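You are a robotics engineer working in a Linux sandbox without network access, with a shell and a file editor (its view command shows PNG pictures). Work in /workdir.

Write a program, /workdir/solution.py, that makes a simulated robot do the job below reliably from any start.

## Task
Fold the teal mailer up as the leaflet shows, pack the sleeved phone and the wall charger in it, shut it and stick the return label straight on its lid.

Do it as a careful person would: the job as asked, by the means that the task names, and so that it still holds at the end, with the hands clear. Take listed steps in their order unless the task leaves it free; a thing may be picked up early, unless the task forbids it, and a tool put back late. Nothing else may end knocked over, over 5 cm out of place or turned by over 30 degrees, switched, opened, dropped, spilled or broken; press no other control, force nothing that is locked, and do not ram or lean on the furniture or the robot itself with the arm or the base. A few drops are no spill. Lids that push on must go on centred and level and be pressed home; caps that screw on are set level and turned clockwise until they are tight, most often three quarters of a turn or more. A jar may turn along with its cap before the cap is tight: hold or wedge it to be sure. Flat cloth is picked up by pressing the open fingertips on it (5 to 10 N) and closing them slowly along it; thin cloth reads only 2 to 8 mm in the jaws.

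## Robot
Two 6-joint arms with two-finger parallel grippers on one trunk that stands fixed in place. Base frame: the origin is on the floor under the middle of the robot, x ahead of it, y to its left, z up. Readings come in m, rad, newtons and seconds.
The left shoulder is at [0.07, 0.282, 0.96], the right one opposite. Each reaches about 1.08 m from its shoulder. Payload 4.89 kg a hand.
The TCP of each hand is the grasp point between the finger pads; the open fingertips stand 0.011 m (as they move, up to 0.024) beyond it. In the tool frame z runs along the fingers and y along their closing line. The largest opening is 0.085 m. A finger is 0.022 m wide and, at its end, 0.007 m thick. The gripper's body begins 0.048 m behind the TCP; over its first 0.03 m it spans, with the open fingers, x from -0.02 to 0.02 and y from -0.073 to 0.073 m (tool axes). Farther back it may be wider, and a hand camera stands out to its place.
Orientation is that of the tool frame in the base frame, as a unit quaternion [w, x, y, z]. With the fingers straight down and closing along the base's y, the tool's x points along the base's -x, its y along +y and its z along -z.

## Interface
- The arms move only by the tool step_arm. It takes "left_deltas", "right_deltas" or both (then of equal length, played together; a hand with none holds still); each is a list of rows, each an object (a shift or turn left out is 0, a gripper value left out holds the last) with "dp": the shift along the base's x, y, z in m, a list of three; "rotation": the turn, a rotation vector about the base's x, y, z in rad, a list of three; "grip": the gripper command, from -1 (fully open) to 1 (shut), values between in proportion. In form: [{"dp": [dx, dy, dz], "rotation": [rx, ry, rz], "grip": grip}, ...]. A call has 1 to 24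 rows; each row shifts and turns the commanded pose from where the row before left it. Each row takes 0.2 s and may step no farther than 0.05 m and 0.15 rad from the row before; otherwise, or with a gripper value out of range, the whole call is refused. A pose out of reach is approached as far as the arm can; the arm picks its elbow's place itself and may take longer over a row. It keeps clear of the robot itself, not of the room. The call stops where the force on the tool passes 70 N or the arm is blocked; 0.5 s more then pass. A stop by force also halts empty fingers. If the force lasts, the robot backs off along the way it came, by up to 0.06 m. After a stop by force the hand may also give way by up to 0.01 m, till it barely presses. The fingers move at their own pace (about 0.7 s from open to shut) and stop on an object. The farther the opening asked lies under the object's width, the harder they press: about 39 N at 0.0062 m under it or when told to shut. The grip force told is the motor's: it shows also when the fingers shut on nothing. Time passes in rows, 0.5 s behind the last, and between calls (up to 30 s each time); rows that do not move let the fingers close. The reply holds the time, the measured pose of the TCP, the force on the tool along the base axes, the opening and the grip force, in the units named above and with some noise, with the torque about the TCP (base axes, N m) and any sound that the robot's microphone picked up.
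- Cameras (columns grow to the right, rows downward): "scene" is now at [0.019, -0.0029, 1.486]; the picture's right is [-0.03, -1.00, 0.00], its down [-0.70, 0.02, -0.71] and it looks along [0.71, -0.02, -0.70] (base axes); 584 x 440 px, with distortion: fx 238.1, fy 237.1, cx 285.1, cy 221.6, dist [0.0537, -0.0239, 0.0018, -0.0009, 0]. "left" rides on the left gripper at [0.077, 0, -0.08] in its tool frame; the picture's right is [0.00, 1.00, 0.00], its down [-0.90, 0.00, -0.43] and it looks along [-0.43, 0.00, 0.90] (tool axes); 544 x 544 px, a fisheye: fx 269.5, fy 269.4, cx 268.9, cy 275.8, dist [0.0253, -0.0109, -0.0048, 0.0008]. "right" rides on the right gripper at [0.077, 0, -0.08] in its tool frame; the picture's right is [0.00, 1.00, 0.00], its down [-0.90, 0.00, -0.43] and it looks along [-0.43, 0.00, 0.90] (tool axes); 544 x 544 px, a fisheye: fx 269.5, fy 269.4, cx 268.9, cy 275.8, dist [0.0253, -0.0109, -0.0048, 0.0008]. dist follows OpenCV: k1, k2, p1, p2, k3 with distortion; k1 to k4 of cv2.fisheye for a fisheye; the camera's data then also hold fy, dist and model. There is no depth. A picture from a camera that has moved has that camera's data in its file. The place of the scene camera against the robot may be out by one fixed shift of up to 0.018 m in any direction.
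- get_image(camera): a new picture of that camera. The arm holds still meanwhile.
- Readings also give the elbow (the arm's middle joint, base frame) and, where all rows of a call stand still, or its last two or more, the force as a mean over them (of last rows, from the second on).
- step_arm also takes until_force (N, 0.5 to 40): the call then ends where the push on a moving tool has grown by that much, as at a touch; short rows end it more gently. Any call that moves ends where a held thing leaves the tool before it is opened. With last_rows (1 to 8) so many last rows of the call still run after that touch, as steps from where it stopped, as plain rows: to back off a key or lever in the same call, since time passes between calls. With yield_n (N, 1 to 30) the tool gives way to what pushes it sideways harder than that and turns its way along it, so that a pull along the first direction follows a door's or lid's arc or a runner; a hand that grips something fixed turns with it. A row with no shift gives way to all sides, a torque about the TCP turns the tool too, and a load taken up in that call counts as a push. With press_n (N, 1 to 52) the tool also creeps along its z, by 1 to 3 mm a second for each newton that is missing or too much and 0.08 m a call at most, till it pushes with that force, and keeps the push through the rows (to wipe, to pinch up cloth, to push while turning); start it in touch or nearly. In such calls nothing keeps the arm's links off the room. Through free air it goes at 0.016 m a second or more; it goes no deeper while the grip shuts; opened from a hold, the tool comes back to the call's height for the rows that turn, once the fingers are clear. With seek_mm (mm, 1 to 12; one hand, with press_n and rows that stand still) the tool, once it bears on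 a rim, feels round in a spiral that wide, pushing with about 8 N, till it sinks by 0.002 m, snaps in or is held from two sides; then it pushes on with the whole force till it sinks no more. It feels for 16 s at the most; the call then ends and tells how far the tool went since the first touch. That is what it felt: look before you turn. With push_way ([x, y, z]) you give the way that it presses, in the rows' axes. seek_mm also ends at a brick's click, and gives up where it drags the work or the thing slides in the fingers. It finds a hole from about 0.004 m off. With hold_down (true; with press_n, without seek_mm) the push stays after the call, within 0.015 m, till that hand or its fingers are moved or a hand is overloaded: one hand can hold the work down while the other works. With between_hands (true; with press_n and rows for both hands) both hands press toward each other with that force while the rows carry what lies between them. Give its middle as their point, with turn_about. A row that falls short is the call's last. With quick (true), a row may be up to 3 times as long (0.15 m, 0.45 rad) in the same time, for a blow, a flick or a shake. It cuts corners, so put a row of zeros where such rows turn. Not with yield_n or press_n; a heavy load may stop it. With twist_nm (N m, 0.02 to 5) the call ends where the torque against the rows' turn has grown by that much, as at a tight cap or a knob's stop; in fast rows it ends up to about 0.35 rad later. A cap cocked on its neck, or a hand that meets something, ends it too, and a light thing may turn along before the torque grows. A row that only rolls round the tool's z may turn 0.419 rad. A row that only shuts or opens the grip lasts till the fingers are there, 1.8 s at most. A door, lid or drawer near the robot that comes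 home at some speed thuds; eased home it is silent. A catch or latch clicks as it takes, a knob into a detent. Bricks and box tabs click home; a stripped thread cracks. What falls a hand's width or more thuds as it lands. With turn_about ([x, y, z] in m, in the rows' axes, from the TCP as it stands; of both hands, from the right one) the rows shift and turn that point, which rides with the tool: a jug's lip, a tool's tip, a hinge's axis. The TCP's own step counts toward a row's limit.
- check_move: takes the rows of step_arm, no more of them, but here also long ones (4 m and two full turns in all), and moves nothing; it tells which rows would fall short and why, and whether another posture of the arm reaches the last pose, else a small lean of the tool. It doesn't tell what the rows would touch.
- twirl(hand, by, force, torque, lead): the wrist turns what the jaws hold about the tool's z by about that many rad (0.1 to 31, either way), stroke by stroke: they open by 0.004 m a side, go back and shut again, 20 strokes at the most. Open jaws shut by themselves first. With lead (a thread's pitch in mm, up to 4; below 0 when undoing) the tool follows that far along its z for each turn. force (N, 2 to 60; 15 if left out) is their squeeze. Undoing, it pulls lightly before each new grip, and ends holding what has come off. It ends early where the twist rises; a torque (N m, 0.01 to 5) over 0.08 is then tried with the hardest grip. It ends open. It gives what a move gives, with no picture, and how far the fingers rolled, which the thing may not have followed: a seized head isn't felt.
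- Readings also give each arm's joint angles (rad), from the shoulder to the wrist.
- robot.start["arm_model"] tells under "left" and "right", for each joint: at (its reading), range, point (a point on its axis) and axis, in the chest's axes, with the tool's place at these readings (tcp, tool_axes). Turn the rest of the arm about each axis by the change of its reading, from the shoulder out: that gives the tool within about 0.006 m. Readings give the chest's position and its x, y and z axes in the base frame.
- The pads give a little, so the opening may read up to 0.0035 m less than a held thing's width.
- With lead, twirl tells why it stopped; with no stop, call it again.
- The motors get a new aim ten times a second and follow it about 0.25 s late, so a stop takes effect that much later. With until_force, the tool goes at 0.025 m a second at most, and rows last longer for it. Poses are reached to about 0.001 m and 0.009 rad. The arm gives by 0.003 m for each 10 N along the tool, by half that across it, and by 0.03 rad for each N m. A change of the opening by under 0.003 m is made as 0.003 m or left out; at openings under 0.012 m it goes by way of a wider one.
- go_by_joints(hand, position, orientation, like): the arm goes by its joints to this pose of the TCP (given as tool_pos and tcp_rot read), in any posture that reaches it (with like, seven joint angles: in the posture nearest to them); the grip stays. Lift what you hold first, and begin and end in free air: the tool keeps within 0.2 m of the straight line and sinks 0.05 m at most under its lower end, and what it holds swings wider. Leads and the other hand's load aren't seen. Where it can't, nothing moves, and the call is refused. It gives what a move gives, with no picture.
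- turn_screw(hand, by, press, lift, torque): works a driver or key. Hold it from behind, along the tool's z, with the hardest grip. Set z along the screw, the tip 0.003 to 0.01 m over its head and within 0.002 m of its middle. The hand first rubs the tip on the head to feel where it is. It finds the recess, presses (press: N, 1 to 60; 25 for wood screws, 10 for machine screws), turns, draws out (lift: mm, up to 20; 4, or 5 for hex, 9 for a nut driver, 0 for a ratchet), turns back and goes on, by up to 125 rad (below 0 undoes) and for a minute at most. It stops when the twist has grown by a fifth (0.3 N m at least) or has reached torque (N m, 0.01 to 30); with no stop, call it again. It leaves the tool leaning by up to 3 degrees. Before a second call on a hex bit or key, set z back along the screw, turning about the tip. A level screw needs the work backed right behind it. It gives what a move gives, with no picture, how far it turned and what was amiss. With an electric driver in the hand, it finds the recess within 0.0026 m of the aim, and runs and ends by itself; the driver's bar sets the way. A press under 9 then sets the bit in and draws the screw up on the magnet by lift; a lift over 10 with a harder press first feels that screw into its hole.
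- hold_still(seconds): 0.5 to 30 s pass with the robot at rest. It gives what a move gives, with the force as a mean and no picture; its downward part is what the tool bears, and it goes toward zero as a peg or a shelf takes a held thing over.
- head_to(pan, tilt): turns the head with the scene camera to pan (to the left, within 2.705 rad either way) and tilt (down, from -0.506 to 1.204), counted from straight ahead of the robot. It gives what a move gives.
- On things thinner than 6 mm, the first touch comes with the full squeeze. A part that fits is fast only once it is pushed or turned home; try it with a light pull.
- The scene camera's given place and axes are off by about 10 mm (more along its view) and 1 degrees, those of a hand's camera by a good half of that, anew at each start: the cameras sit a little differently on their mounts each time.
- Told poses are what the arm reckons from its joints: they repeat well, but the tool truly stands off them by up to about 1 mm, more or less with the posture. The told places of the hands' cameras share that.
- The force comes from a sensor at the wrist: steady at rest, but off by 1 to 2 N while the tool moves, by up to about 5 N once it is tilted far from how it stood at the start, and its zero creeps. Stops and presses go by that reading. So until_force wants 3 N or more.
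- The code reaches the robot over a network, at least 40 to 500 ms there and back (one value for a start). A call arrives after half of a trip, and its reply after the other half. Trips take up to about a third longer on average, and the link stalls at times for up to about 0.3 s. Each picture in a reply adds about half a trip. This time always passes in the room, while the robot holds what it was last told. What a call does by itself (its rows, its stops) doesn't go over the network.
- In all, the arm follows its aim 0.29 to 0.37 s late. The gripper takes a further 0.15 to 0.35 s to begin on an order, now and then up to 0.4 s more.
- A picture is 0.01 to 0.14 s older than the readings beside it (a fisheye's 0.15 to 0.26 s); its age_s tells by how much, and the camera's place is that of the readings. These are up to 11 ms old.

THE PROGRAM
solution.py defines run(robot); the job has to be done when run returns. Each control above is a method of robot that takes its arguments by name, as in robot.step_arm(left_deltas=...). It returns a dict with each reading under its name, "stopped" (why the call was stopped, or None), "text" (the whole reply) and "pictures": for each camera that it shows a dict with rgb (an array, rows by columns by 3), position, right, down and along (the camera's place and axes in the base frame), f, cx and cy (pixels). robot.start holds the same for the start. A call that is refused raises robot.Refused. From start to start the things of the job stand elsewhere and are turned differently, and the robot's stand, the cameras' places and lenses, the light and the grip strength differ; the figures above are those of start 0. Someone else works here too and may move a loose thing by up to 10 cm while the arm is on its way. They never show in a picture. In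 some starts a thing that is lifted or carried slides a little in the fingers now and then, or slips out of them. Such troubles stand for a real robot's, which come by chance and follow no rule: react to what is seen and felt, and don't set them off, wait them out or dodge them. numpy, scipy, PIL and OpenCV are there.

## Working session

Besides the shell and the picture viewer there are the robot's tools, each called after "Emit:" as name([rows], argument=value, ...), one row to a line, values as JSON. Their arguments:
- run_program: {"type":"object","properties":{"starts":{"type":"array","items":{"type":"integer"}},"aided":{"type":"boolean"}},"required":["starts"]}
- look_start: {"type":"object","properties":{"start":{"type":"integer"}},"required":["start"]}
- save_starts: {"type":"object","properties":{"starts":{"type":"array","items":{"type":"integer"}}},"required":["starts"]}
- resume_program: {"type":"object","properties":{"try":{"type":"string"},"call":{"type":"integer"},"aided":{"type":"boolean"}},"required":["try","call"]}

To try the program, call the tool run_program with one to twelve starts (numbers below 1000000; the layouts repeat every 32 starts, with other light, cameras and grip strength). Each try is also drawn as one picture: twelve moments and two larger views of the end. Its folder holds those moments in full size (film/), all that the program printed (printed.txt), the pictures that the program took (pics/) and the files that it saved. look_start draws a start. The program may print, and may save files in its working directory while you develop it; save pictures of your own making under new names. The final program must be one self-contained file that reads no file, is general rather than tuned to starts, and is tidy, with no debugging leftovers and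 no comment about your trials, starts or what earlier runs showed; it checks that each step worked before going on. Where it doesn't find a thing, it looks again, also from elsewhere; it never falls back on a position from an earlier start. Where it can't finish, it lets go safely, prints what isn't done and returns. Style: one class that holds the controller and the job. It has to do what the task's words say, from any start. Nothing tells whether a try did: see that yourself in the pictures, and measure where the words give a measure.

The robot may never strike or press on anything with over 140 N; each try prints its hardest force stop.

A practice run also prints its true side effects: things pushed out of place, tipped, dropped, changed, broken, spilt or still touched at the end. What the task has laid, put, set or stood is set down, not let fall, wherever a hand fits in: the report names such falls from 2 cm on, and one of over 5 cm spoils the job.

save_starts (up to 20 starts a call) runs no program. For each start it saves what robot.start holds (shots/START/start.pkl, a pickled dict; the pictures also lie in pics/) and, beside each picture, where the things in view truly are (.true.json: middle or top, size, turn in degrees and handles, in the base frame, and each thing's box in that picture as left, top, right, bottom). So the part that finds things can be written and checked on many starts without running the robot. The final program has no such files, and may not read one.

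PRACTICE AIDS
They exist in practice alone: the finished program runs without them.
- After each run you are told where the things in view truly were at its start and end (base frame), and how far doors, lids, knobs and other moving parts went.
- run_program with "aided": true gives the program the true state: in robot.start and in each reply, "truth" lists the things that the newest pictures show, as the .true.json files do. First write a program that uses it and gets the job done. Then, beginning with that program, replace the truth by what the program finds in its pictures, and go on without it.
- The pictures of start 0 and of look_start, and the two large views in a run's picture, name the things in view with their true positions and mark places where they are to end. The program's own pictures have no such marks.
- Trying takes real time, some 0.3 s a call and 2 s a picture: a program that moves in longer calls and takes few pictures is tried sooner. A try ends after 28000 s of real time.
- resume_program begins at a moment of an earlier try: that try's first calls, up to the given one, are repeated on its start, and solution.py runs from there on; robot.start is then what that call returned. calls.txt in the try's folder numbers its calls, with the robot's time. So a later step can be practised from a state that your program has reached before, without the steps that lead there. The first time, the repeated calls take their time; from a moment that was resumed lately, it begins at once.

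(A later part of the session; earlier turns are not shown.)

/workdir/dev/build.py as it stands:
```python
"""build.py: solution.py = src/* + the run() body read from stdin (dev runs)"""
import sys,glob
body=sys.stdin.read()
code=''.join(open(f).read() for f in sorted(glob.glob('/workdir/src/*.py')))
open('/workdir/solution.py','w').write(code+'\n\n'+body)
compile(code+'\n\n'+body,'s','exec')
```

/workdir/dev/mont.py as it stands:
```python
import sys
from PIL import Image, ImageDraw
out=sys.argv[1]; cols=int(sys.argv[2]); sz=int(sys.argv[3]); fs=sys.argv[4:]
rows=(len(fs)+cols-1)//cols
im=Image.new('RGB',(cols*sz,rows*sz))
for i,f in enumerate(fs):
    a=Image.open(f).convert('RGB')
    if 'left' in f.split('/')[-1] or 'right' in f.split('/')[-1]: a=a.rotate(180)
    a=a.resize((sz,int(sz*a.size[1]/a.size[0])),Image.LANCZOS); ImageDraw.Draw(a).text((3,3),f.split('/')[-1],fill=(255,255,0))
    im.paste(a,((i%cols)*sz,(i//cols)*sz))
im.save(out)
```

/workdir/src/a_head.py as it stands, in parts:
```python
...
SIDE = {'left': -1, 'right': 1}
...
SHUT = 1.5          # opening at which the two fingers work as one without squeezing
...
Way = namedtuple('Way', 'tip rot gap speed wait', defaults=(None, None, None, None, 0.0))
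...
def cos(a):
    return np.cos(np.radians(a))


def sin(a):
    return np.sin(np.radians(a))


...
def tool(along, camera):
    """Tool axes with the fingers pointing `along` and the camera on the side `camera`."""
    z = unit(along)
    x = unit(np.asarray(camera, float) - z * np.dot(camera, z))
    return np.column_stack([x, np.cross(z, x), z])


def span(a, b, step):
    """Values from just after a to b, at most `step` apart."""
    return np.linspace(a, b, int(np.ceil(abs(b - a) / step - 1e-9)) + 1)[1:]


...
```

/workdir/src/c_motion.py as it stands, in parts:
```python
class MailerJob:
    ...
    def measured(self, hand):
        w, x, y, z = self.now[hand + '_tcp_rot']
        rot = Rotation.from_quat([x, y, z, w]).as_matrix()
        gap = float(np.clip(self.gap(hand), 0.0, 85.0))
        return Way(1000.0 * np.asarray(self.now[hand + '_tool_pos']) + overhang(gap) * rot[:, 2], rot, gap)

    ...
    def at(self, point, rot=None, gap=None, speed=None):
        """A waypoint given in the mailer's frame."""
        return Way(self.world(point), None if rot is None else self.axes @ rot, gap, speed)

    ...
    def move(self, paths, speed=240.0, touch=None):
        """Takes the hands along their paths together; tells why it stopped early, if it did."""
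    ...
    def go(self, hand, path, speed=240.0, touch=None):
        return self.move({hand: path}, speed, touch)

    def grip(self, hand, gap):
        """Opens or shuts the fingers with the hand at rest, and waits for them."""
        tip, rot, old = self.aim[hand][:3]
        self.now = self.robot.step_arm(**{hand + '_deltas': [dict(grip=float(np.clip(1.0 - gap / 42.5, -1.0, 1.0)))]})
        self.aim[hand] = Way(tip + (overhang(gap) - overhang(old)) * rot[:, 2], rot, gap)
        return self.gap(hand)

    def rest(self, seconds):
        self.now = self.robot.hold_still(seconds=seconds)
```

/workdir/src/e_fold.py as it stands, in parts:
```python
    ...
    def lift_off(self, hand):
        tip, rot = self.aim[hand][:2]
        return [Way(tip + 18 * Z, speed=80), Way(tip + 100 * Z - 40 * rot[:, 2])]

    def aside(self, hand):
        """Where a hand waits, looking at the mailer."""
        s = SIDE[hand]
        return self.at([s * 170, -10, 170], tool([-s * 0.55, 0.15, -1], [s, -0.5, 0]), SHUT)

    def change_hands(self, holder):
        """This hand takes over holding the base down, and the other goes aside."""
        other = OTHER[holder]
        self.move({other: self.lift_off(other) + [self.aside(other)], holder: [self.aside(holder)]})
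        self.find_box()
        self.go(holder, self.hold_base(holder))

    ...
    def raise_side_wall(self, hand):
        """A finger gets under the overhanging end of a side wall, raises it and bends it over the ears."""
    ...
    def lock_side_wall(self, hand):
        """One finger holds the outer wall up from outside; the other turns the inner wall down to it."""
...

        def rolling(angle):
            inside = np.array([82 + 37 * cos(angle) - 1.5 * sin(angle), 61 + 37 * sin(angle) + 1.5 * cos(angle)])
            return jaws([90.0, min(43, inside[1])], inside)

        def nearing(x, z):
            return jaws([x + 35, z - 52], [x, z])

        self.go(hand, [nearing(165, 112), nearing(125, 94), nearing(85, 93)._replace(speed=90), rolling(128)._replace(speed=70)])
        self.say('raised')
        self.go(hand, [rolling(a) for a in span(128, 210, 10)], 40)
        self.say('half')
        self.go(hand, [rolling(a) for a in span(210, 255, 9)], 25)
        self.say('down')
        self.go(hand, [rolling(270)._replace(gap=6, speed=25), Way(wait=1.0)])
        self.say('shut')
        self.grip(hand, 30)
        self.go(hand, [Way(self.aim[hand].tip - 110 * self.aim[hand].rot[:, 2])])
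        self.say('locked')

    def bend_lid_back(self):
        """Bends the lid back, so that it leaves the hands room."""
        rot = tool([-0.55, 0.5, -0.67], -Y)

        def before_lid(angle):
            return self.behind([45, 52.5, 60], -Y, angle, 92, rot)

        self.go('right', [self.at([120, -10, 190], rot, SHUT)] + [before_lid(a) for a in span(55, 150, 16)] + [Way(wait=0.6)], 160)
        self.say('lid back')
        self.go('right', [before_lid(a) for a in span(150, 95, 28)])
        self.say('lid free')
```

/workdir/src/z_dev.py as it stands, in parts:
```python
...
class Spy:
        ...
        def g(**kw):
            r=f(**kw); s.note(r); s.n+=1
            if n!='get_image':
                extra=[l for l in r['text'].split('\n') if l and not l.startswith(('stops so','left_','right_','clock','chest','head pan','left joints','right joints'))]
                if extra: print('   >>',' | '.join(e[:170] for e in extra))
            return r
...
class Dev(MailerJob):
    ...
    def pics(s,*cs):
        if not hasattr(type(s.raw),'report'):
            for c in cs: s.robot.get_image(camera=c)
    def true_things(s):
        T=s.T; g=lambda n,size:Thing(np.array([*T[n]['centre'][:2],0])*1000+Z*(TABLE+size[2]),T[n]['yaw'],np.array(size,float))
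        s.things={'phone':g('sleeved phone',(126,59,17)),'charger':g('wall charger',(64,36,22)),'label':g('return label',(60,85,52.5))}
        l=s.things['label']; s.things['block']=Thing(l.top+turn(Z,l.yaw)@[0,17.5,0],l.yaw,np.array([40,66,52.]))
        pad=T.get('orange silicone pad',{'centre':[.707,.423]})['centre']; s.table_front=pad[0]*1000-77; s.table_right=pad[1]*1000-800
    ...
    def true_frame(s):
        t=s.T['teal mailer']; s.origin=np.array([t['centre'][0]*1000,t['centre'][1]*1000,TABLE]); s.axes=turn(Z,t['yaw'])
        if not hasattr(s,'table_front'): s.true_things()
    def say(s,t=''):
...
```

View /workdir/v/a.png

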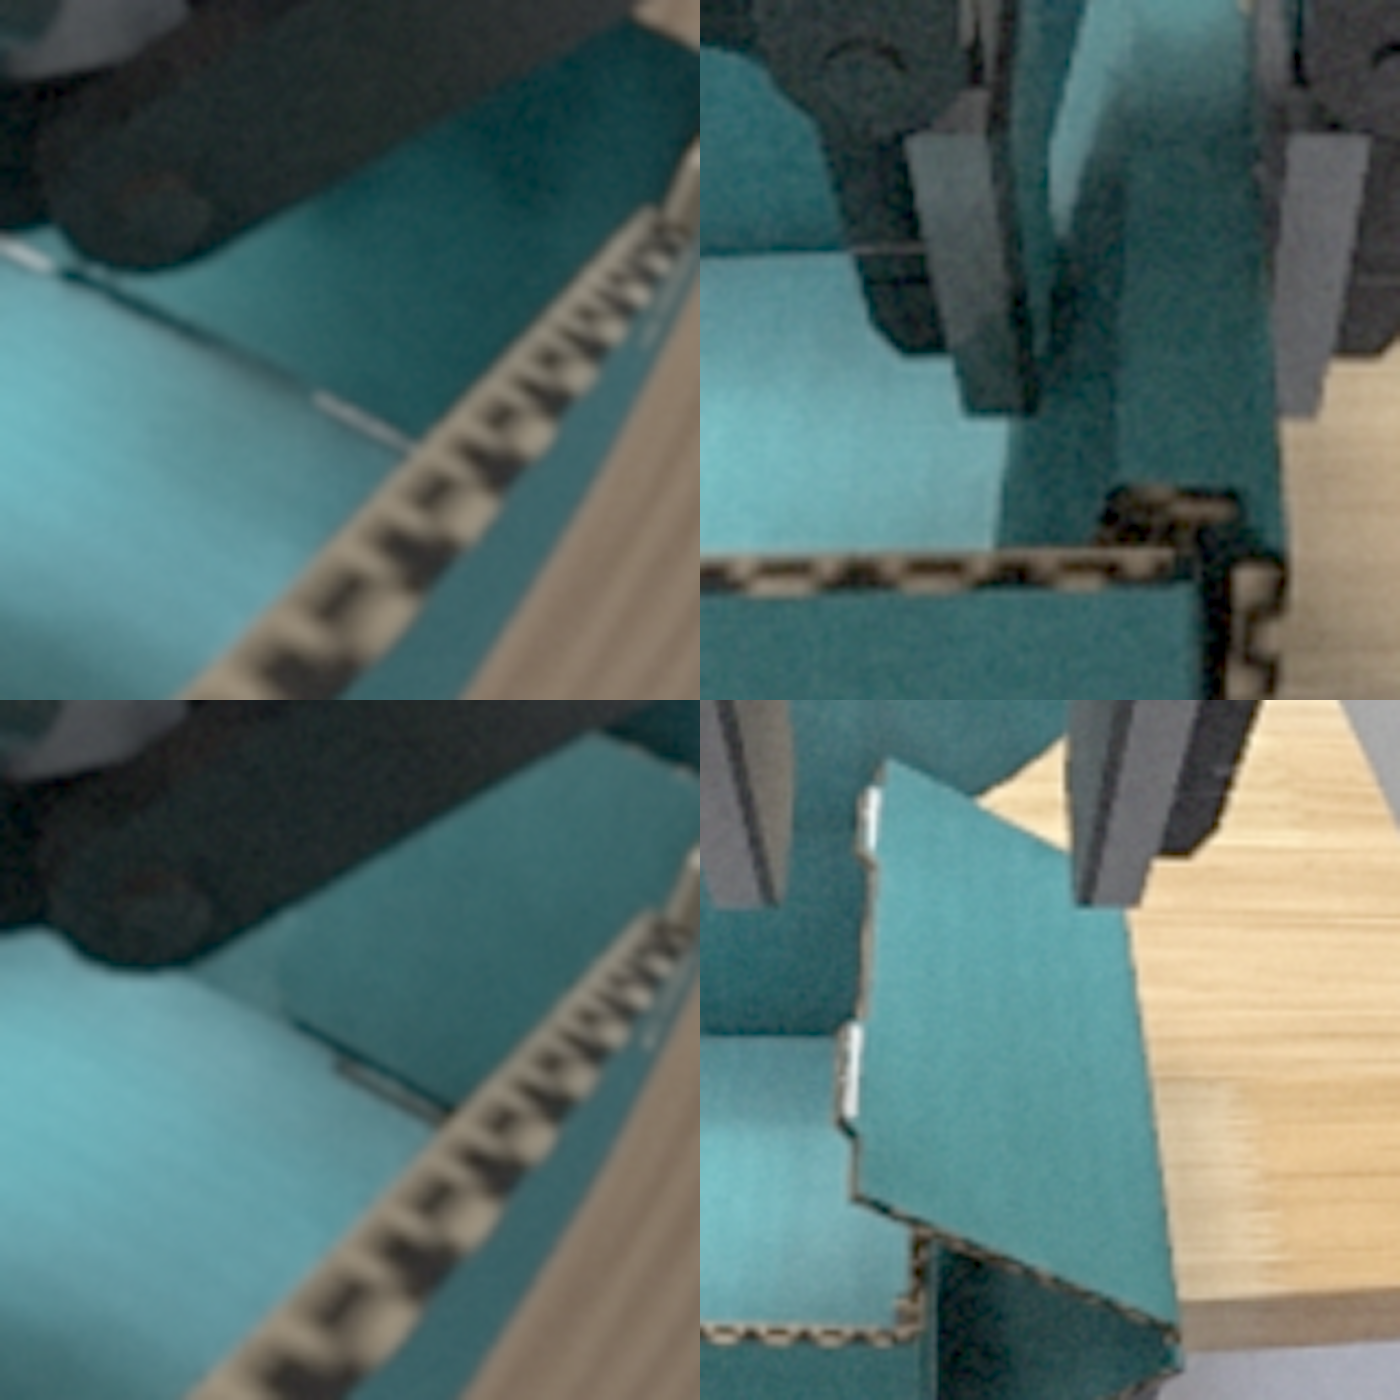

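```bash
cd /workdir; python3 dev/build.py <<'EOF'
def run(robot):
    j=Dev(robot); j.pics('scene'); j.true_frame(); j.table_front=630
    hand='right'; s=1
    def jaws(outside, inside):
        across = np.subtract(outside, inside)
        gap = np.linalg.norm(across)
        along = np.array([s * across[1], 0, -across[0]]) / gap
        x, z = np.add(outside, inside) / 2
        return j.at([s * x, -3, z], tool(along * cos(15) + Y * sin(15), -Y), gap)
    def rolling(angle,r=37):
        inside = np.array([82 + r * cos(angle) - 1.5 * sin(angle), 61 + r * sin(angle) + 1.5 * cos(angle)])
        return jaws([90.0, min(43, inside[1])], inside)
    j.say('start')
    j.go(hand,[rolling(222,40),rolling(234,41)],25); j.say('234')
    j.go(hand,[rolling(243,39),rolling(252,36)],20); j.say('252')
    j.go(hand,[rolling(260,33)],15); j.say('260')
    j.go(hand,[rolling(270,30)._replace(gap=6),Way(wait=1.0)],15); j.say('shut'); j.pics('left','right')
    for k in range(4):
        j.go(hand,[Way(j.aim[hand].tip-3*Z),Way(wait=0.4)],15); j.say('down')
    j.pics('left','right')
    j.grip(hand,30); j.rest(1); j.say('open'); j.pics('left','right')
EOF
```

```text
(no output)
```

Emit:
resume_program(try="032_start0", call=55, aided=true)

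```text
start 0: the program ran to its end; ended at 172 s after 17 calls; force stops 0; side effects: rp box is still touched; picture: runs/033_start0/film.png
truly, at the start (base frame, m): teal mailer middle [0.759, -0.109, 0.741], turned -109.0 degrees; sleeved phone middle [0.713, 0.157, 0.748], turned 75.0 degrees; teal mailer inside top [0.763, -0.111, 0.743], turned -109.0 degrees; wall charger middle [0.907, 0.265, 0.751], turned -97.0 degrees; return label middle [0.878, 0.15, 0.793], turned -120.0 degrees; teal mailer right front ear middle [0.648, -0.186, 0.741], turned to -0.0 degrees (shut 90.0, open 0.0); teal mailer right inner wall middle [0.701, -0.281, 0.741], turned to 0.0 degrees (shut 90.0, open 0.0); teal mailer right wall top middle [0.711, -0.251, 0.741], turned to 0.0 degrees (shut 90.0, open 0.0); teal mailer right outer wall middle [0.721, -0.221, 0.741], turned to -0.0 degrees (shut 90.0, open 0.0); orange silicone pad middle [0.707, 0.423, 0.753], turned -90.0 degrees; teal mailer right back ear middle [0.8, -0.237, 0.741], turned to 0.0 degrees (shut 90.0, open 0.0); teal mailer front wall middle [0.682, -0.083, 0.741], turned to 0.0 degrees (shut 90.0, open 0.0); pressure plate middle [0.795, 0.423, 0.755], turned -90.0 degrees; grey press parts mat middle [0.811, 0.423, 0.745], turned -90.0 degrees; brass thumb nut middle [0.717, 0.524, 0.748], turned -90.0 degrees; teal mailer back wall middle [0.836, -0.135, 0.741], turned to -0.0 degrees (shut 90.0, open 0.0)
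truly, at the end (base frame, m): teal mailer middle [0.645, -0.151, 0.741], turned -91.0 degrees; sleeved phone middle [0.713, 0.157, 0.748], turned 75.0 degrees; teal mailer inside top [0.649, -0.151, 0.743], turned -91.0 degrees; return label middle [0.878, 0.15, 0.793], turned -120.0 degrees; teal mailer right wall top middle [0.643, -0.236, 0.801], turned to 72.1 degrees (shut 90.0, open 0.0); teal mailer right inner wall middle [0.643, -0.232, 0.773], turned to 106.9 degrees (shut 90.0, open 0.0); teal mailer right outer wall middle [0.643, -0.239, 0.771], turned to 89.8 degrees (shut 90.0, open 0.0); teal mailer right front ear middle [0.613, -0.235, 0.77], turned to 89.5 degrees (shut 90.0, open 0.0); teal mailer back wall middle [0.701, -0.152, 0.771], turned to 83.8 degrees (shut 90.0, open 0.0); teal mailer front wall middle [0.592, -0.15, 0.77], turned to 88.4 degrees (shut 90.0, open 0.0); teal mailer left front ear middle [0.617, -0.065, 0.77], turned to 89.1 degrees (shut 90.0, open 0.0); teal mailer left back ear middle [0.68, -0.066, 0.771], turned to 88.0 degrees (shut 90.0, open 0.0); teal mailer right lid wing middle [0.704, -0.25, 0.851], turned to 6.3 degrees (shut 90.0, open 0.0); teal mailer left outer wall middle [0.648, -0.033, 0.742], turned to 0.0 degrees (shut 90.0, open 0.0); teal mailer lid middle [0.708, -0.152, 0.85], turned to 1.1 degrees (shut 90.0, open 0.0); teal mailer left lid wing middle [0.711, -0.054, 0.85], turned to 0.0 degrees (shut 90.0, open 0.0)
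truly, parts that move: teal mailer right front ear turns from 90 (shut) to 0 (open) degrees: -0 at the start, -76 to 160.6 on the way, 89.5 at the end; teal mailer right inner wall turns from 90 (shut) to 0 (open) degrees: 0 at the start, 0 to 109.4 on the way, 106.9 at the end; teal mailer right wall top turns from 90 (shut) to 0 (open) degrees: 0 at the start, 0 to 90.4 on the way, 72.1 at the end; teal mailer right outer wall turns from 90 (shut) to 0 (open) degrees: -0 at the start, -0 to 92.5 on the way, 89.8 at the end; teal mailer right back ear turns from 90 (shut) to 0 (open) degrees: 0 at the start, -39.1 to 157.1 on the way, 89.5 at the end; teal mailer front wall turns from 90 (shut) to 0 (open) degrees: 0 at the start, -0.6 to 160.4 on the way, 88.4 at the end; teal mailer back wall turns from 90 (shut) to 0 (open) degrees: -0 at the start, -0.4 to 153 on the way, 83.8 at the end; teal mailer left outer wall turns from 90 (shut) to 0 (open) degrees: -0 at the start, -0 to -0 on the way, 0 at the end
153.7 #1 start: rT=82 rI=44 rO=89 rFE=90 rBE=89 B=83 F=88 lFE=89 lBE=88 rW=6 box(0 0 y0 t0) l(-20 6 6)F(1 -3 26)w0 r(71 -3 42)F(-1 1 2)w39
156.0 #2 234: rT=90 rI=58 rO=90 rBE=90 B=84 box(0 0 y0 t0) l(-20 6 6)F(1 -3 26)w0 r(74 -3 27)F(-1 1 3)w31
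157.2 #3 252: rI=73 rO=89 rFE=89 rBE=89 box(0 0 y0 t0) l(-20 6 6)F(1 -3 26)w0 r(80 -3 27)F(-2 3 2)w20
159.0 #4 260: rT=72 rI=97 box(0 0 y0 t0) l(-20 6 6)F(1 -2 26)w0 r(83 -3 29)F(-2 1 1)w18
161.1 #5 shut: rT=71 rI=109 rO=90 rFE=90 rBE=90 box(0 0 y0 t0) l(-20 6 6)F(1 -3 26)w0 r(85 -3 29)F(-7 0 -0)w10
162.7 #8 down: Lid=1 box(0 0 y0 t0) l(-20 6 6)F(1 -3 26)w0 r(85 -3 29)F(-7 1 -0)w10
164.0 #9 down:  box(0 0 y0 t0) l(-20 6 6)F(2 -2 26)w0 r(85 -3 29)F(-4 -3 8)w10
165.3 #10 down:  box(0 0 y0 t0) l(-20 6 6)F(2 -2 26)w0 r(85 -3 29)F(-3 -1 14)w10
166.7 #11 down: rT=72 rI=108 box(0 0 y0 t0) l(-20 6 6)F(2 -1 25)w0 r(85 -3 29)F(-3 -3 21)w10
171.3 #15 open: rI=107 box(0 0 y0 t0) l(-20 6 6)F(1 -2 26)w0 r(85 -3 29)F(-1 1 -0)w30
```

```bash
cd /workdir; ls runs/033_start0/pics; cat runs/033_start0/calls.txt | tail -20 | cut -c1-200
```

```text
079_scene.json
079_scene.png
084_left.json
084_left.png
085_right.json
085_right.png
091_left.json
091_left.png
092_right.json
092_right.png
096_left.json
096_left.png
097_right.json
097_right.png
53 149.5 s step_arm
54 152.7 s step_arm
55 153.7 s step_arm
56 153.7 s get_image
57 156.0 s step_arm
58 157.2 s step_arm
59 159.0 s step_arm
60 161.1 s step_arm
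61 161.2 s get_image
62 161.3 s get_image
63 162.7 s step_arm
64 164.0 s step_arm
65 165.3 s step_arm
66 166.7 s step_arm
67 166.8 s get_image
68 166.9 s get_image
69 169.7 s step_arm
70 171.3 s hold_still
71 171.4 s get_image
72 171.5 s get_image
```

```bash
cd /workdir; python3 - <<'E'
import cv2,numpy as np
R=lambda n:cv2.imread('runs/033_start0/pics/%s.png'%n)[::-1,::-1]
def z(i,x,y,w=130):
    p=i[y:y+w,x:x+w].astype(np.float32)/255
    return (cv2.resize(p,(500,500),interpolation=cv2.INTER_CUBIC).clip(0,1)**0.55*255).astype(np.uint8)
cv2.imwrite('v/a.png',np.vstack([np.hstack([z(R(n),350,120) for n in ('084_left','091_left','096_left')]),np.hstack([z(R(n),200,160) for n in ('085_right','092_right','097_right')])]))
E
```

```text
(no output)
```

View /workdir/v/a.png

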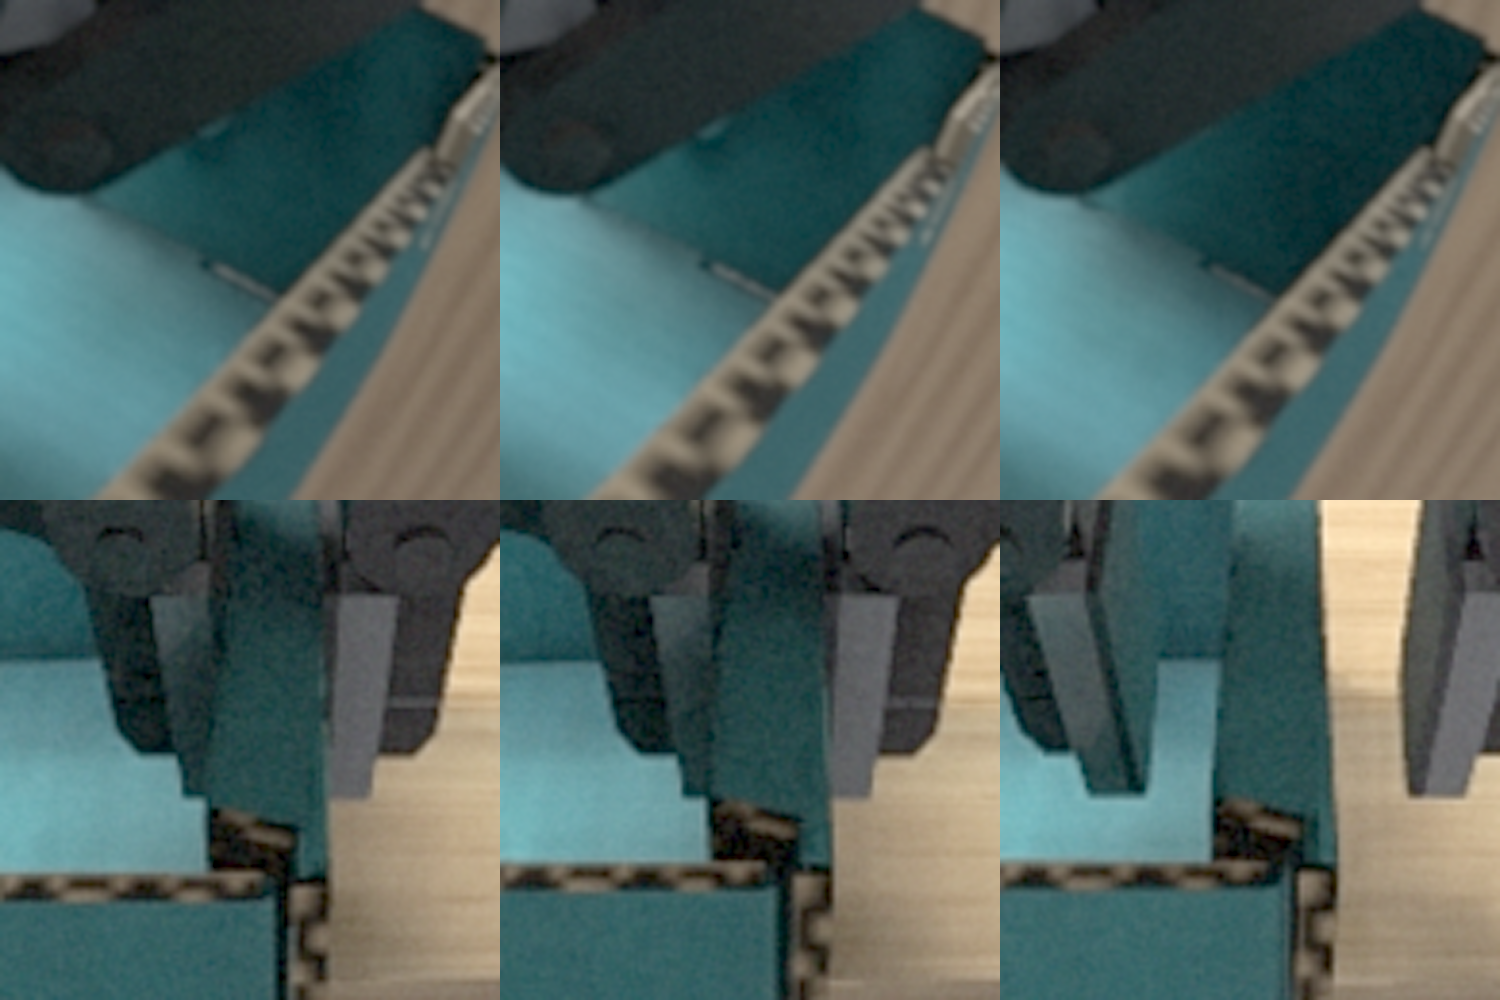

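```bash
cd /workdir
python3 dev/build.py <<'EOF'
def run(robot):
    j=Dev(robot); j.pics('scene'); j.true_frame(); j.table_front=630
    hand='right'; s=1
    def jaws(outside, inside):
        across = np.subtract(outside, inside)
        gap = np.linalg.norm(across)
        along = np.array([s * across[1], 0, -across[0]]) / gap
        x, z = np.add(outside, inside) / 2
        return j.at([s * x, -3, z], tool(along * cos(15) + Y * sin(15), -Y), gap)
    def rolling(angle,r=37):
        inside = np.array([82 + r * cos(angle) - 1.5 * sin(angle), 61 + r * sin(angle) + 1.5 * cos(angle)])
        return jaws([90.0, min(43, inside[1])], inside)
    def say(t):
        j.say(t); print('      T %.1f I %.1f  ff %.0f'%(j.T['teal mailer right wall top']['now'],j.T['teal mailer right inner wall']['now'],j.now['right_finger_force']))
    j.go(hand,[rolling(222,40),rolling(234,41),rolling(243,39),rolling(252,36),rolling(260,33),rolling(270,30)._replace(gap=8),Way(wait=0.6)],25); say('shut')
    for k in range(5):
        j.go(hand,[Way(j.aim[hand].tip-5*Z),Way(wait=0.2)],25); say('down')
    j.go(hand,[Way(j.measured(hand).tip)],50)
    j.grip(hand,18); say('open')
    j.go(hand,[j.at([85,-15,75],speed=100),Way(gap=SHUT,wait=0.6),j.at([83,-3,69])]); say('above')
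    for k in range(5):
        j.go(hand,[Way(j.aim[hand].tip-3.5*Z),Way(wait=0.2)],25); say('press')
    print(j.now['text'], list(j.now))
    j.go(hand,[j.at([85,-15,100])]); say('up')
    j.pics('left','right')
EOF
```

```text
(no output)
```

Emit:
resume_program(try="032_start0", call=55, aided=true)

```text
start 0: the program crashed; ended at 154 s after 1 calls; force stops 0; side effects: rp box is still touched; rp box right side is still touched; rp box right inner is still touched; picture: runs/034_start0/film.png
truly, at the start (base frame, m): teal mailer middle [0.759, -0.109, 0.741], turned -109.0 degrees; sleeved phone middle [0.713, 0.157, 0.748], turned 75.0 degrees; teal mailer inside top [0.763, -0.111, 0.743], turned -109.0 degrees; wall charger middle [0.907, 0.265, 0.751], turned -97.0 degrees; return label middle [0.878, 0.15, 0.793], turned -120.0 degrees; teal mailer right front ear middle [0.648, -0.186, 0.741], turned to -0.0 degrees (shut 90.0, open 0.0); teal mailer right inner wall middle [0.701, -0.281, 0.741], turned to 0.0 degrees (shut 90.0, open 0.0); teal mailer right wall top middle [0.711, -0.251, 0.741], turned to 0.0 degrees (shut 90.0, open 0.0); teal mailer right outer wall middle [0.721, -0.221, 0.741], turned to -0.0 degrees (shut 90.0, open 0.0); orange silicone pad middle [0.707, 0.423, 0.753], turned -90.0 degrees; teal mailer right back ear middle [0.8, -0.237, 0.741], turned to 0.0 degrees (shut 90.0, open 0.0); teal mailer front wall middle [0.682, -0.083, 0.741], turned to 0.0 degrees (shut 90.0, open 0.0); pressure plate middle [0.795, 0.423, 0.755], turned -90.0 degrees; grey press parts mat middle [0.811, 0.423, 0.745], turned -90.0 degrees; brass thumb nut middle [0.717, 0.524, 0.748], turned -90.0 degrees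; teal mailer back wall middle [0.836, -0.135, 0.741], turned to -0.0 degrees (shut 90.0, open 0.0)
truly, at the end (base frame, m): teal mailer middle [0.645, -0.151, 0.741], turned -91.0 degrees; sleeved phone middle [0.713, 0.157, 0.748], turned 75.0 degrees; teal mailer inside top [0.649, -0.151, 0.743], turned -91.0 degrees; return label middle [0.878, 0.15, 0.793], turned -120.0 degrees; teal mailer right wall top middle [0.643, -0.236, 0.8], turned to 82.4 degrees (shut 90.0, open 0.0); teal mailer right inner wall middle [0.643, -0.21, 0.784], turned to 44.0 degrees (shut 90.0, open 0.0); teal mailer right outer wall middle [0.642, -0.239, 0.771], turned to 89.4 degrees (shut 90.0, open 0.0); teal mailer right front ear middle [0.612, -0.235, 0.77], turned to 90.1 degrees (shut 90.0, open 0.0); teal mailer back wall middle [0.701, -0.152, 0.77], turned to 83.3 degrees (shut 90.0, open 0.0); teal mailer front wall middle [0.591, -0.149, 0.77], turned to 88.4 degrees (shut 90.0, open 0.0); teal mailer left front ear middle [0.617, -0.065, 0.77], turned to 89.1 degrees (shut 90.0, open 0.0); teal mailer left back ear middle [0.68, -0.066, 0.772], turned to 88.0 degrees (shut 90.0, open 0.0); teal mailer right lid wing middle [0.704, -0.25, 0.85], turned to 6.3 degrees (shut 90.0, open 0.0); teal mailer left outer wall middle [0.648, -0.033, 0.742], turned to 0.0 degrees (shut 90.0, open 0.0); teal mailer lid middle [0.709, -0.152, 0.85], turned to 1.1 degrees (shut 90.0, open 0.0); teal mailer left lid wing middle [0.711, -0.054, 0.85], turned to 0.0 degrees (shut 90.0, open 0.0)
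truly, parts that move: teal mailer right front ear turns from 90 (shut) to 0 (open) degrees: -0 at the start, -0 to 90.1 on the way, 90.1 at the end; teal mailer right inner wall turns from 90 (shut) to 0 (open) degrees: 0 at the start, 0 to 44 on the way, 44 at the end; teal mailer right wall top turns from 90 (shut) to 0 (open) degrees: 0 at the start, 0 to 82.4 on the way, 82.4 at the end; teal mailer right outer wall turns from 90 (shut) to 0 (open) degrees: -0 at the start, -0 to 89.4 on the way, 89.4 at the end; teal mailer right back ear turns from 90 (shut) to 0 (open) degrees: 0 at the start, 0 to 0 on the way, 0 at the end; teal mailer front wall turns from 90 (shut) to 0 (open) degrees: 0 at the start, 0 to 88.4 on the way, 88.4 at the end; teal mailer back wall turns from 90 (shut) to 0 (open) degrees: -0 at the start, -0 to 83.3 on the way, 83.3 at the end; teal mailer left front ear turns from 90 (shut) to 0 (open) degrees: 89.1 at the start, 89.1 to 89.1 on the way, 89.1 at the end
Traceback (most recent call last):
  File "solution.py", line 644, in run
    j=Dev(robot); j.pics('scene'); j.true_frame(); j.table_front=630
                                   ~~~~~~~~~~~~^^
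  File "solution.py", line 629, in true_frame
    if not hasattr(s,'table_front'): s.true_things()
                                     ~~~~~~~~~~~~~^^
  File "solution.py", line 620, in true_things
    s.things={'phone':g('sleeved phone',(126,59,17)),'charger':g('wall charger',(64,36,22)),'label':g('return label',(60,85,52.5))}
                                                               ~^^^^^^^^^^^^^^^^^^^^^^^^^^^
  File "solution.py", line 619, in <lambda>
    T=s.T; g=lambda n,size:Thing(np.array([*T[n]['centre'][:2],0])*1000+Z*(TABLE+size[2]),T[n]['yaw'],np.array(size,float))
                                            ~^^^
KeyError: 'wall charger'
```

```bash
cd /workdir; python3 - <<'E'
import re
p='src/z_dev.py'; t=open(p).read()
t=t.replace("s.things={'phone':g('sleeved phone',(126,59,17)),'charger':g('wall charger',(64,36,22)),'label':g('return label',(60,85,52.5))}",
"s.things={k:g(n,z) for k,n,z in (('phone','sleeved phone',(126,59,17)),('charger','wall charger',(64,36,22)),('label','return label',(60,85,52.5))) if n in T}")
t=t.replace("l=s.things['label']; s.things['block']=","l=s.things.get('label')\n        if l: s.things['block']=")
open(p,'w').write(t)
b=open('solution.py').read(); b=b[b.index('def run(robot)'):]; open('v/body.py','w').write(b)
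E
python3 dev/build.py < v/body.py
```

```text
(no output)
```

Emit:
resume_program(try="032_start0", call=55, aided=true)

```text
start 0: the program ran to its end; ended at 176 s after 18 calls; force stops 0; side effects: rp box is still touched; picture: runs/035_start0/film.png
truly, at the start (base frame, m): teal mailer middle [0.759, -0.109, 0.741], turned -109.0 degrees; sleeved phone middle [0.713, 0.157, 0.748], turned 75.0 degrees; teal mailer inside top [0.763, -0.111, 0.743], turned -109.0 degrees; wall charger middle [0.907, 0.265, 0.751], turned -97.0 degrees; return label middle [0.878, 0.15, 0.793], turned -120.0 degrees; teal mailer right front ear middle [0.648, -0.186, 0.741], turned to -0.0 degrees (shut 90.0, open 0.0); teal mailer right inner wall middle [0.701, -0.281, 0.741], turned to 0.0 degrees (shut 90.0, open 0.0); teal mailer right wall top middle [0.711, -0.251, 0.741], turned to 0.0 degrees (shut 90.0, open 0.0); teal mailer right outer wall middle [0.721, -0.221, 0.741], turned to -0.0 degrees (shut 90.0, open 0.0); orange silicone pad middle [0.707, 0.423, 0.753], turned -90.0 degrees; teal mailer right back ear middle [0.8, -0.237, 0.741], turned to 0.0 degrees (shut 90.0, open 0.0); teal mailer front wall middle [0.682, -0.083, 0.741], turned to 0.0 degrees (shut 90.0, open 0.0); pressure plate middle [0.795, 0.423, 0.755], turned -90.0 degrees; grey press parts mat middle [0.811, 0.423, 0.745], turned -90.0 degrees; brass thumb nut middle [0.717, 0.524, 0.748], turned -90.0 degrees; teal mailer back wall middle [0.836, -0.135, 0.741], turned to -0.0 degrees (shut 90.0, open 0.0)
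truly, at the end (base frame, m): teal mailer middle [0.645, -0.151, 0.741], turned -91.0 degrees; sleeved phone middle [0.713, 0.157, 0.748], turned 75.0 degrees; teal mailer inside top [0.649, -0.151, 0.743], turned -91.0 degrees; return label middle [0.878, 0.15, 0.793], turned -120.0 degrees; teal mailer back wall middle [0.698, -0.152, 0.771], turned to 88.0 degrees (shut 90.0, open 0.0); teal mailer front wall middle [0.591, -0.149, 0.77], turned to 88.1 degrees (shut 90.0, open 0.0); teal mailer left back ear middle [0.678, -0.066, 0.77], turned to 88.0 degrees (shut 90.0, open 0.0); teal mailer left front ear middle [0.617, -0.065, 0.77], turned to 89.1 degrees (shut 90.0, open 0.0); teal mailer right wall top middle [0.643, -0.236, 0.799], turned to 91.1 degrees (shut 90.0, open 0.0); teal mailer right lid wing middle [0.695, -0.25, 0.851], turned to 6.3 degrees (shut 90.0, open 0.0); teal mailer right front ear middle [0.612, -0.235, 0.77], turned to 89.4 degrees (shut 90.0, open 0.0); teal mailer left outer wall middle [0.648, -0.033, 0.742], turned to 0.0 degrees (shut 90.0, open 0.0); teal mailer right inner wall middle [0.643, -0.232, 0.771], turned to 88.2 degrees (shut 90.0, open 0.0); teal mailer right outer wall middle [0.643, -0.239, 0.771], turned to 89.5 degrees (shut 90.0, open 0.0); teal mailer lid middle [0.7, -0.152, 0.85], turned to 1.1 degrees (shut 90.0, open 0.0); teal mailer left lid wing middle [0.703, -0.054, 0.851], turned to 0.0 degrees (shut 90.0, open 0.0)
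truly, parts that move: teal mailer right front ear turns from 90 (shut) to 0 (open) degrees: -0 at the start, -0 to 90.1 on the way, 89.4 at the end; teal mailer right inner wall turns from 90 (shut) to 0 (open) degrees: 0 at the start, 0 to 108.6 on the way, 88.2 at the end; teal mailer right wall top turns from 90 (shut) to 0 (open) degrees: 0 at the start, 0 to 91.9 on the way, 91.1 at the end; teal mailer right outer wall turns from 90 (shut) to 0 (open) degrees: -0 at the start, -0 to 90 on the way, 89.5 at the end; teal mailer right back ear turns from 90 (shut) to 0 (open) degrees: 0 at the start, 0 to 0 on the way, 0 at the end; teal mailer front wall turns from 90 (shut) to 0 (open) degrees: 0 at the start, 0 to 88.4 on the way, 88.1 at the end; teal mailer back wall turns from 90 (shut) to 0 (open) degrees: -0 at the start, -0 to 88 on the way, 88 at the end; teal mailer left front ear turns from 90 (shut) to 0 (open) degrees: 89.1 at the start, 89.1 to 89.1 on the way, 89.1 at the end
0 y0 t0) l(-20 6 6)F(2 -2 26)w0 r(85 -3 21)F(-2 0 12)w10
      T 80.3 I 100.0  ff 8
162.0 #6 down:  box(0 0 y0 t0) l(-20 6 6)F(1 -2 26)w0 r(85 -3 15)F(-3 1 13)w10
      T 80.4 I 100.0  ff 8
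163.1 #7 down:  box(0 0 y0 t0) l(-20 6 6)F(2 -2 26)w0 r(85 -3 11)F(-5 1 12)w10
      T 80.4 I 99.9  ff 8
165.4 #9 open: rI=99 rFE=89 box(0 0 y0 t0) l(-20 6 6)F(2 -2 26)w0 r(85 -3 11)F(-1 1 0)w18
      T 80.0 I 99.2  ff 0
168.8 #10 above:  box(0 0 y0 t0) l(-20 6 6)F(1 -2 26)w0 r(83 -3 69)F(-1 0 1)w0
      T 80.0 I 99.2  ff 31
169.9 #11 press:  box(0 0 y0 t0) l(-20 6 6)F(1 -2 26)w0 r(83 -4 65)F(-1 1 0)w0
      T 80.0 I 99.2  ff 31
171.1 #12 press:  box(0 0 y0 t0) l(-20 6 6)F(1 -2 26)w0 r(83 -3 64)F(-1 1 5)w0
      T 80.0 I 99.2  ff 29
172.2 #13 press: rFE=90 box(0 0 y0 t0) l(-20 6 6)F(1 -2 25)w0 r(82 -3 64)F(-0 -0 13)w0
      T 80.0 I 99.2  ff 29
173.4 #14 press: rT=81 rI=98 rFE=89 box(0 0 y0 t0) l(-20 6 6)F(2 -1 25)w0 r(82 -3 64)F(-1 -2 20)w0
      T 81.0 I 98.2  ff 29
174.5 #15 press: rT=92 rI=89 rFE=90 box(0 0 y0 t0) l(-20 6 6)F(2 -1 25)w0 r(82 -3 63)F(-1 -3 24)w0
      T 91.9 I 88.6  ff 28
clock: 174.5
left_tool_pos: [0.6469, -0.1238, 0.7687]
left_tcp_rot: [0.14, 0.389, 0.905, -0.103]
left_contact_force: [-1.1, -1.7, 25.2]
left_moment: [0.16, 0.15, 0.02]
left_opening: 0.0
left_finger_force: 28.9
left_joint angles: [0.527, 0.878, 0.0, 1.442, 2.625, 1.401, -0.258]
left_elbow: [0.3389, 0.25, 1.2321]
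right_tool_pos: [0.634, -0.2326, 0.8259]
right_tcp_rot: [0.132, 0.006, 0.991, -0.002]
right_contact_force: [-2.9, 0.9, 24.3]
right_moment: [-0.03, 0.28, -0.01]
right_opening: 0.0
right_finger_force: 28.1
right_joint angles: [0.105, 0.461, 0.0, 2.012, 2.735, 1.602, 0.113]
right_elbow: [0.2471, -0.3931, 1.341]
right joints allow a turn about the tool's z of: [2.793, -3.142]
chest position: [-0.0009, 0.0004, 0.96]
chest axes: [[1.0, 0.0, 0.0011], [0.0, 1.0, -0.0003], [-0.0011, 0.0003, 1.0]]
head pan, tilt: [-0.028, 0.782] ['stopped', 'text', 'clock', 'left_tool_pos', 'left_tcp_rot', 'left_contact_force', 'left_moment', 'left_opening', 'left_finger_force', 'left_joint angles', 'left_elbow', 'right_tool_pos', 'right_tcp_rot', 'right_contact_force', 'right_moment', 'right_opening', 'right_finger_force', 'right_joint angles', 'right_elbow', "right joints allow a turn about the tool's z of", 'chest position', 'chest axes', 'head pan, tilt', 'truth', 'pictures']
175.7 #16 up: rT=91 rI=88 rFE=89 box(0 0 y0 t0) l(-20 6 6)F(1 -2 26)w0 r(85 -15 100)F(-1 1 -0)w0
      T 91.1 I 88.2  ff 32
```

```bash
cd /workdir; head -14 runs/035_start0/printed.txt; grep -i -n "click\|sound\|heard" runs/035_start0/printed.txt runs/033_start0/printed.txt runs/035_start0/calls.txt | head; tail -22 runs/035_start0/calls.txt; ls runs/035_start0/pics; python3 dev/mont.py v/a.png 2 700 runs/035_start0/pics/*left.png runs/035_start0/pics/*right.png
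```

```text
157.4 #2 shut: rT=72 rI=109 rO=90 rFE=90 B=84 F=87 lFE=89 lBE=88 rW=6 Lid=1 box(0 0 y0 t0) l(-20 6 6)F(1 -3 26)w0 r(85 -3 29)F(-6 0 -2)w10
      T 71.5 I 108.6  ff 7
158.6 #3 down: rT=74 rI=107 box(0 0 y0 t0) l(-20 6 6)F(2 -2 26)w0 r(85 -3 29)F(-5 1 9)w10
      T 73.5 I 106.7  ff 8
   >> heard: click, click
159.7 #4 down: rT=80 rI=100 B=87 box(0 0 y0 t0) l(-20 6 6)F(2 -2 26)w0 r(85 -3 26)F(-4 1 12)w10
      T 80.3 I 100.1  ff 8
160.8 #5 down: B=88 F=88 box(0 0 y0 t0) l(-20 6 6)F(2 -2 26)w0 r(85 -3 21)F(-2 0 12)w10
      T 80.3 I 100.0  ff 8
162.0 #6 down:  box(0 0 y0 t0) l(-20 6 6)F(1 -2 26)w0 r(85 -3 15)F(-3 1 13)w10
      T 80.4 I 100.0  ff 8
163.1 #7 down:  box(0 0 y0 t0) l(-20 6 6)F(2 -2 26)w0 r(85 -3 11)F(-5 1 12)w10
      T 80.4 I 99.9  ff 8
165.4 #9 open: rI=99 rFE=89 box(0 0 y0 t0) l(-20 6 6)F(2 -2 26)w0 r(85 -3 11)F(-1 1 0)w18
runs/035_start0/printed.txt:5:   >> heard: click, click
52 146.7 s step_arm
53 149.5 s step_arm
54 152.7 s step_arm
55 153.7 s step_arm
56 153.7 s get_image
57 157.4 s step_arm
58 158.6 s step_arm
59 159.7 s step_arm
60 160.8 s step_arm
61 162.0 s step_arm
62 163.1 s step_arm
63 164.1 s step_arm
64 165.4 s step_arm
65 168.8 s step_arm
66 169.9 s step_arm
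67 171.1 s step_arm
68 172.2 s step_arm
69 173.4 s step_arm
70 174.5 s step_arm
71 175.7 s step_arm
72 175.8 s get_image
73 175.9 s get_image
080_scene.json
080_scene.png
098_left.json
098_left.png
099_right.json
099_right.png
```

View /workdir/v/a.png

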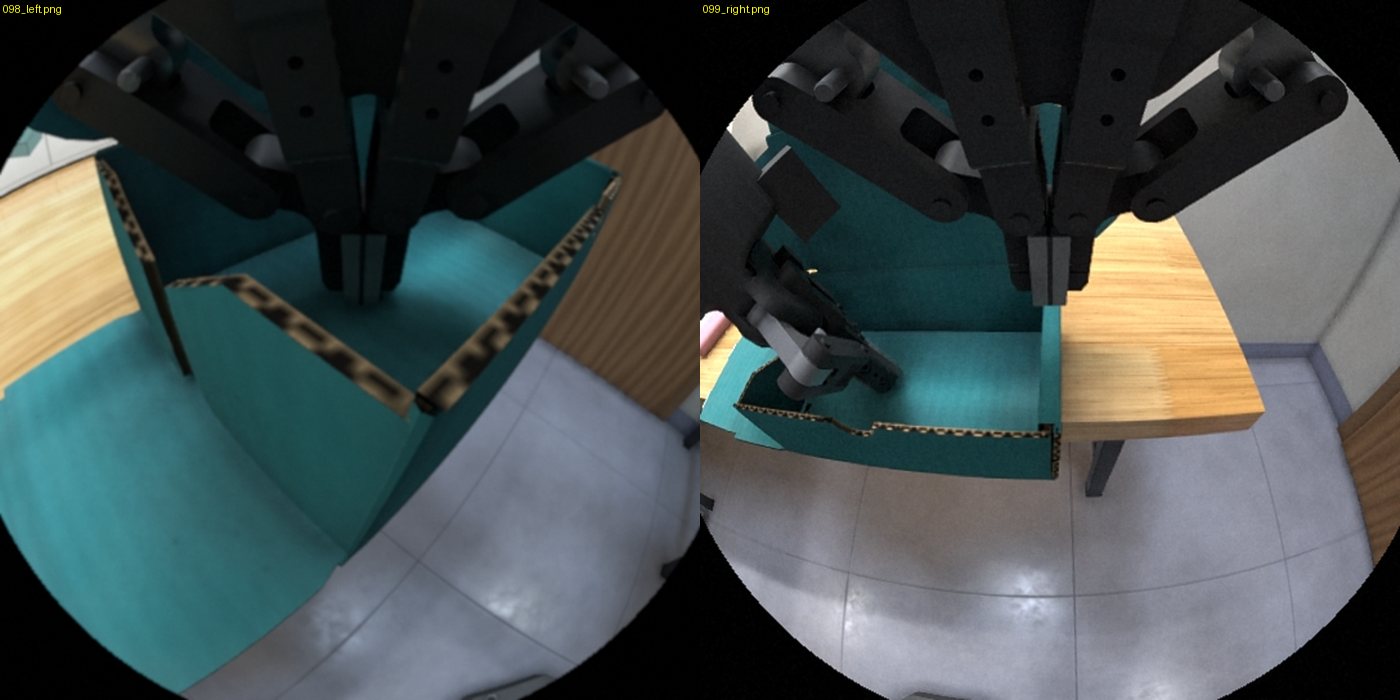

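```bash
cd /workdir
python3 - <<'E'
p='src/e_fold.py'; t=open(p).read()
a=t.index("        def rolling(angle):"); b=t.index("    def bend_lid_back")
t=t[:a]+'''        def rolling(angle):
            reach = np.interp(angle, [210, 234, 252, 270], [37, 41, 36, 30])     # drawing up lets the tabs pass the floor
            inside = np.array([82 + reach * cos(angle) - 1.5 * sin(angle), 61 + reach * sin(angle) + 1.5 * cos(angle)])
            return jaws([90.0, min(43, inside[1])], inside)

        def nearing(x, z):
            return jaws([x + 35, z - 52], [x, z])

        self.go(hand, [nearing(165, 112), nearing(125, 94), nearing(85, 93)._replace(speed=90), rolling(128)._replace(speed=70)])
        self.say('raised')
        self.go(hand, [rolling(a) for a in span(128, 210, 10)], 40)
        self.say('half')
        self.seat_side_wall(hand)

    def seat_side_wall(self, hand):
        s = SIDE[hand]

        def jaws(outside, inside):
            across = np.subtract(outside, inside)
            gap = np.linalg.norm(across)
            along = np.array([s * across[1], 0, -across[0]]) / gap
            x, z = np.add(outside, inside) / 2
            return self.at([s * x, -3, z], tool(along * cos(15) + Y * sin(15), -Y), gap)

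        def rolling(angle):
            reach = np.interp(angle, [210, 234, 252, 270], [37, 41, 36, 30])     # drawing up lets the tabs pass the floor
            inside = np.array([82 + reach * cos(angle) - 1.5 * sin(angle), 61 + reach * sin(angle) + 1.5 * cos(angle)])
            return jaws([90.0, min(43, inside[1])], inside)

        self.go(hand, [rolling(a) for a in span(210, 260, 10)] + [rolling(270)._replace(gap=8, wait=0.6)], 25)
        self.say('shut')
        self.go(hand, [self.at([s * 85, -3, 12])], 25)
        self.say('clicked')
        self.grip(hand, 18)
        self.go(hand, [self.at([s * 85, -15, 75], speed=100), Way(gap=SHUT, wait=0.6), self.at([s * 83, -3, 69]),
                       self.at([s * 83, -3, 49], speed=30), Way(wait=0.2)])
        self.say('pressed')
        self.go(hand, [self.at([s * 85, -10, 100])])
        self.say('locked')

'''+t[b:]
open(p,'w').write(t)
E
python3 dev/build.py <<'EOF'
def run(robot):
    j=Dev(robot); j.pics('scene'); j.true_frame(); j.table_front=630
    j.seat_side_wall('right')
    j.bend_lid_back(); j.pics('scene')
    j.change_hands('right')
    j.raise_side_wall('left')
    j.find_box()
    j.lock_side_wall('left')
    j.move({'right':j.lift_off('right')+[j.aside('right')],'left':[j.aside('left')]}); j.pics('left','right','scene'); j.say('end')
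EOF
```

```text
(no output)
```

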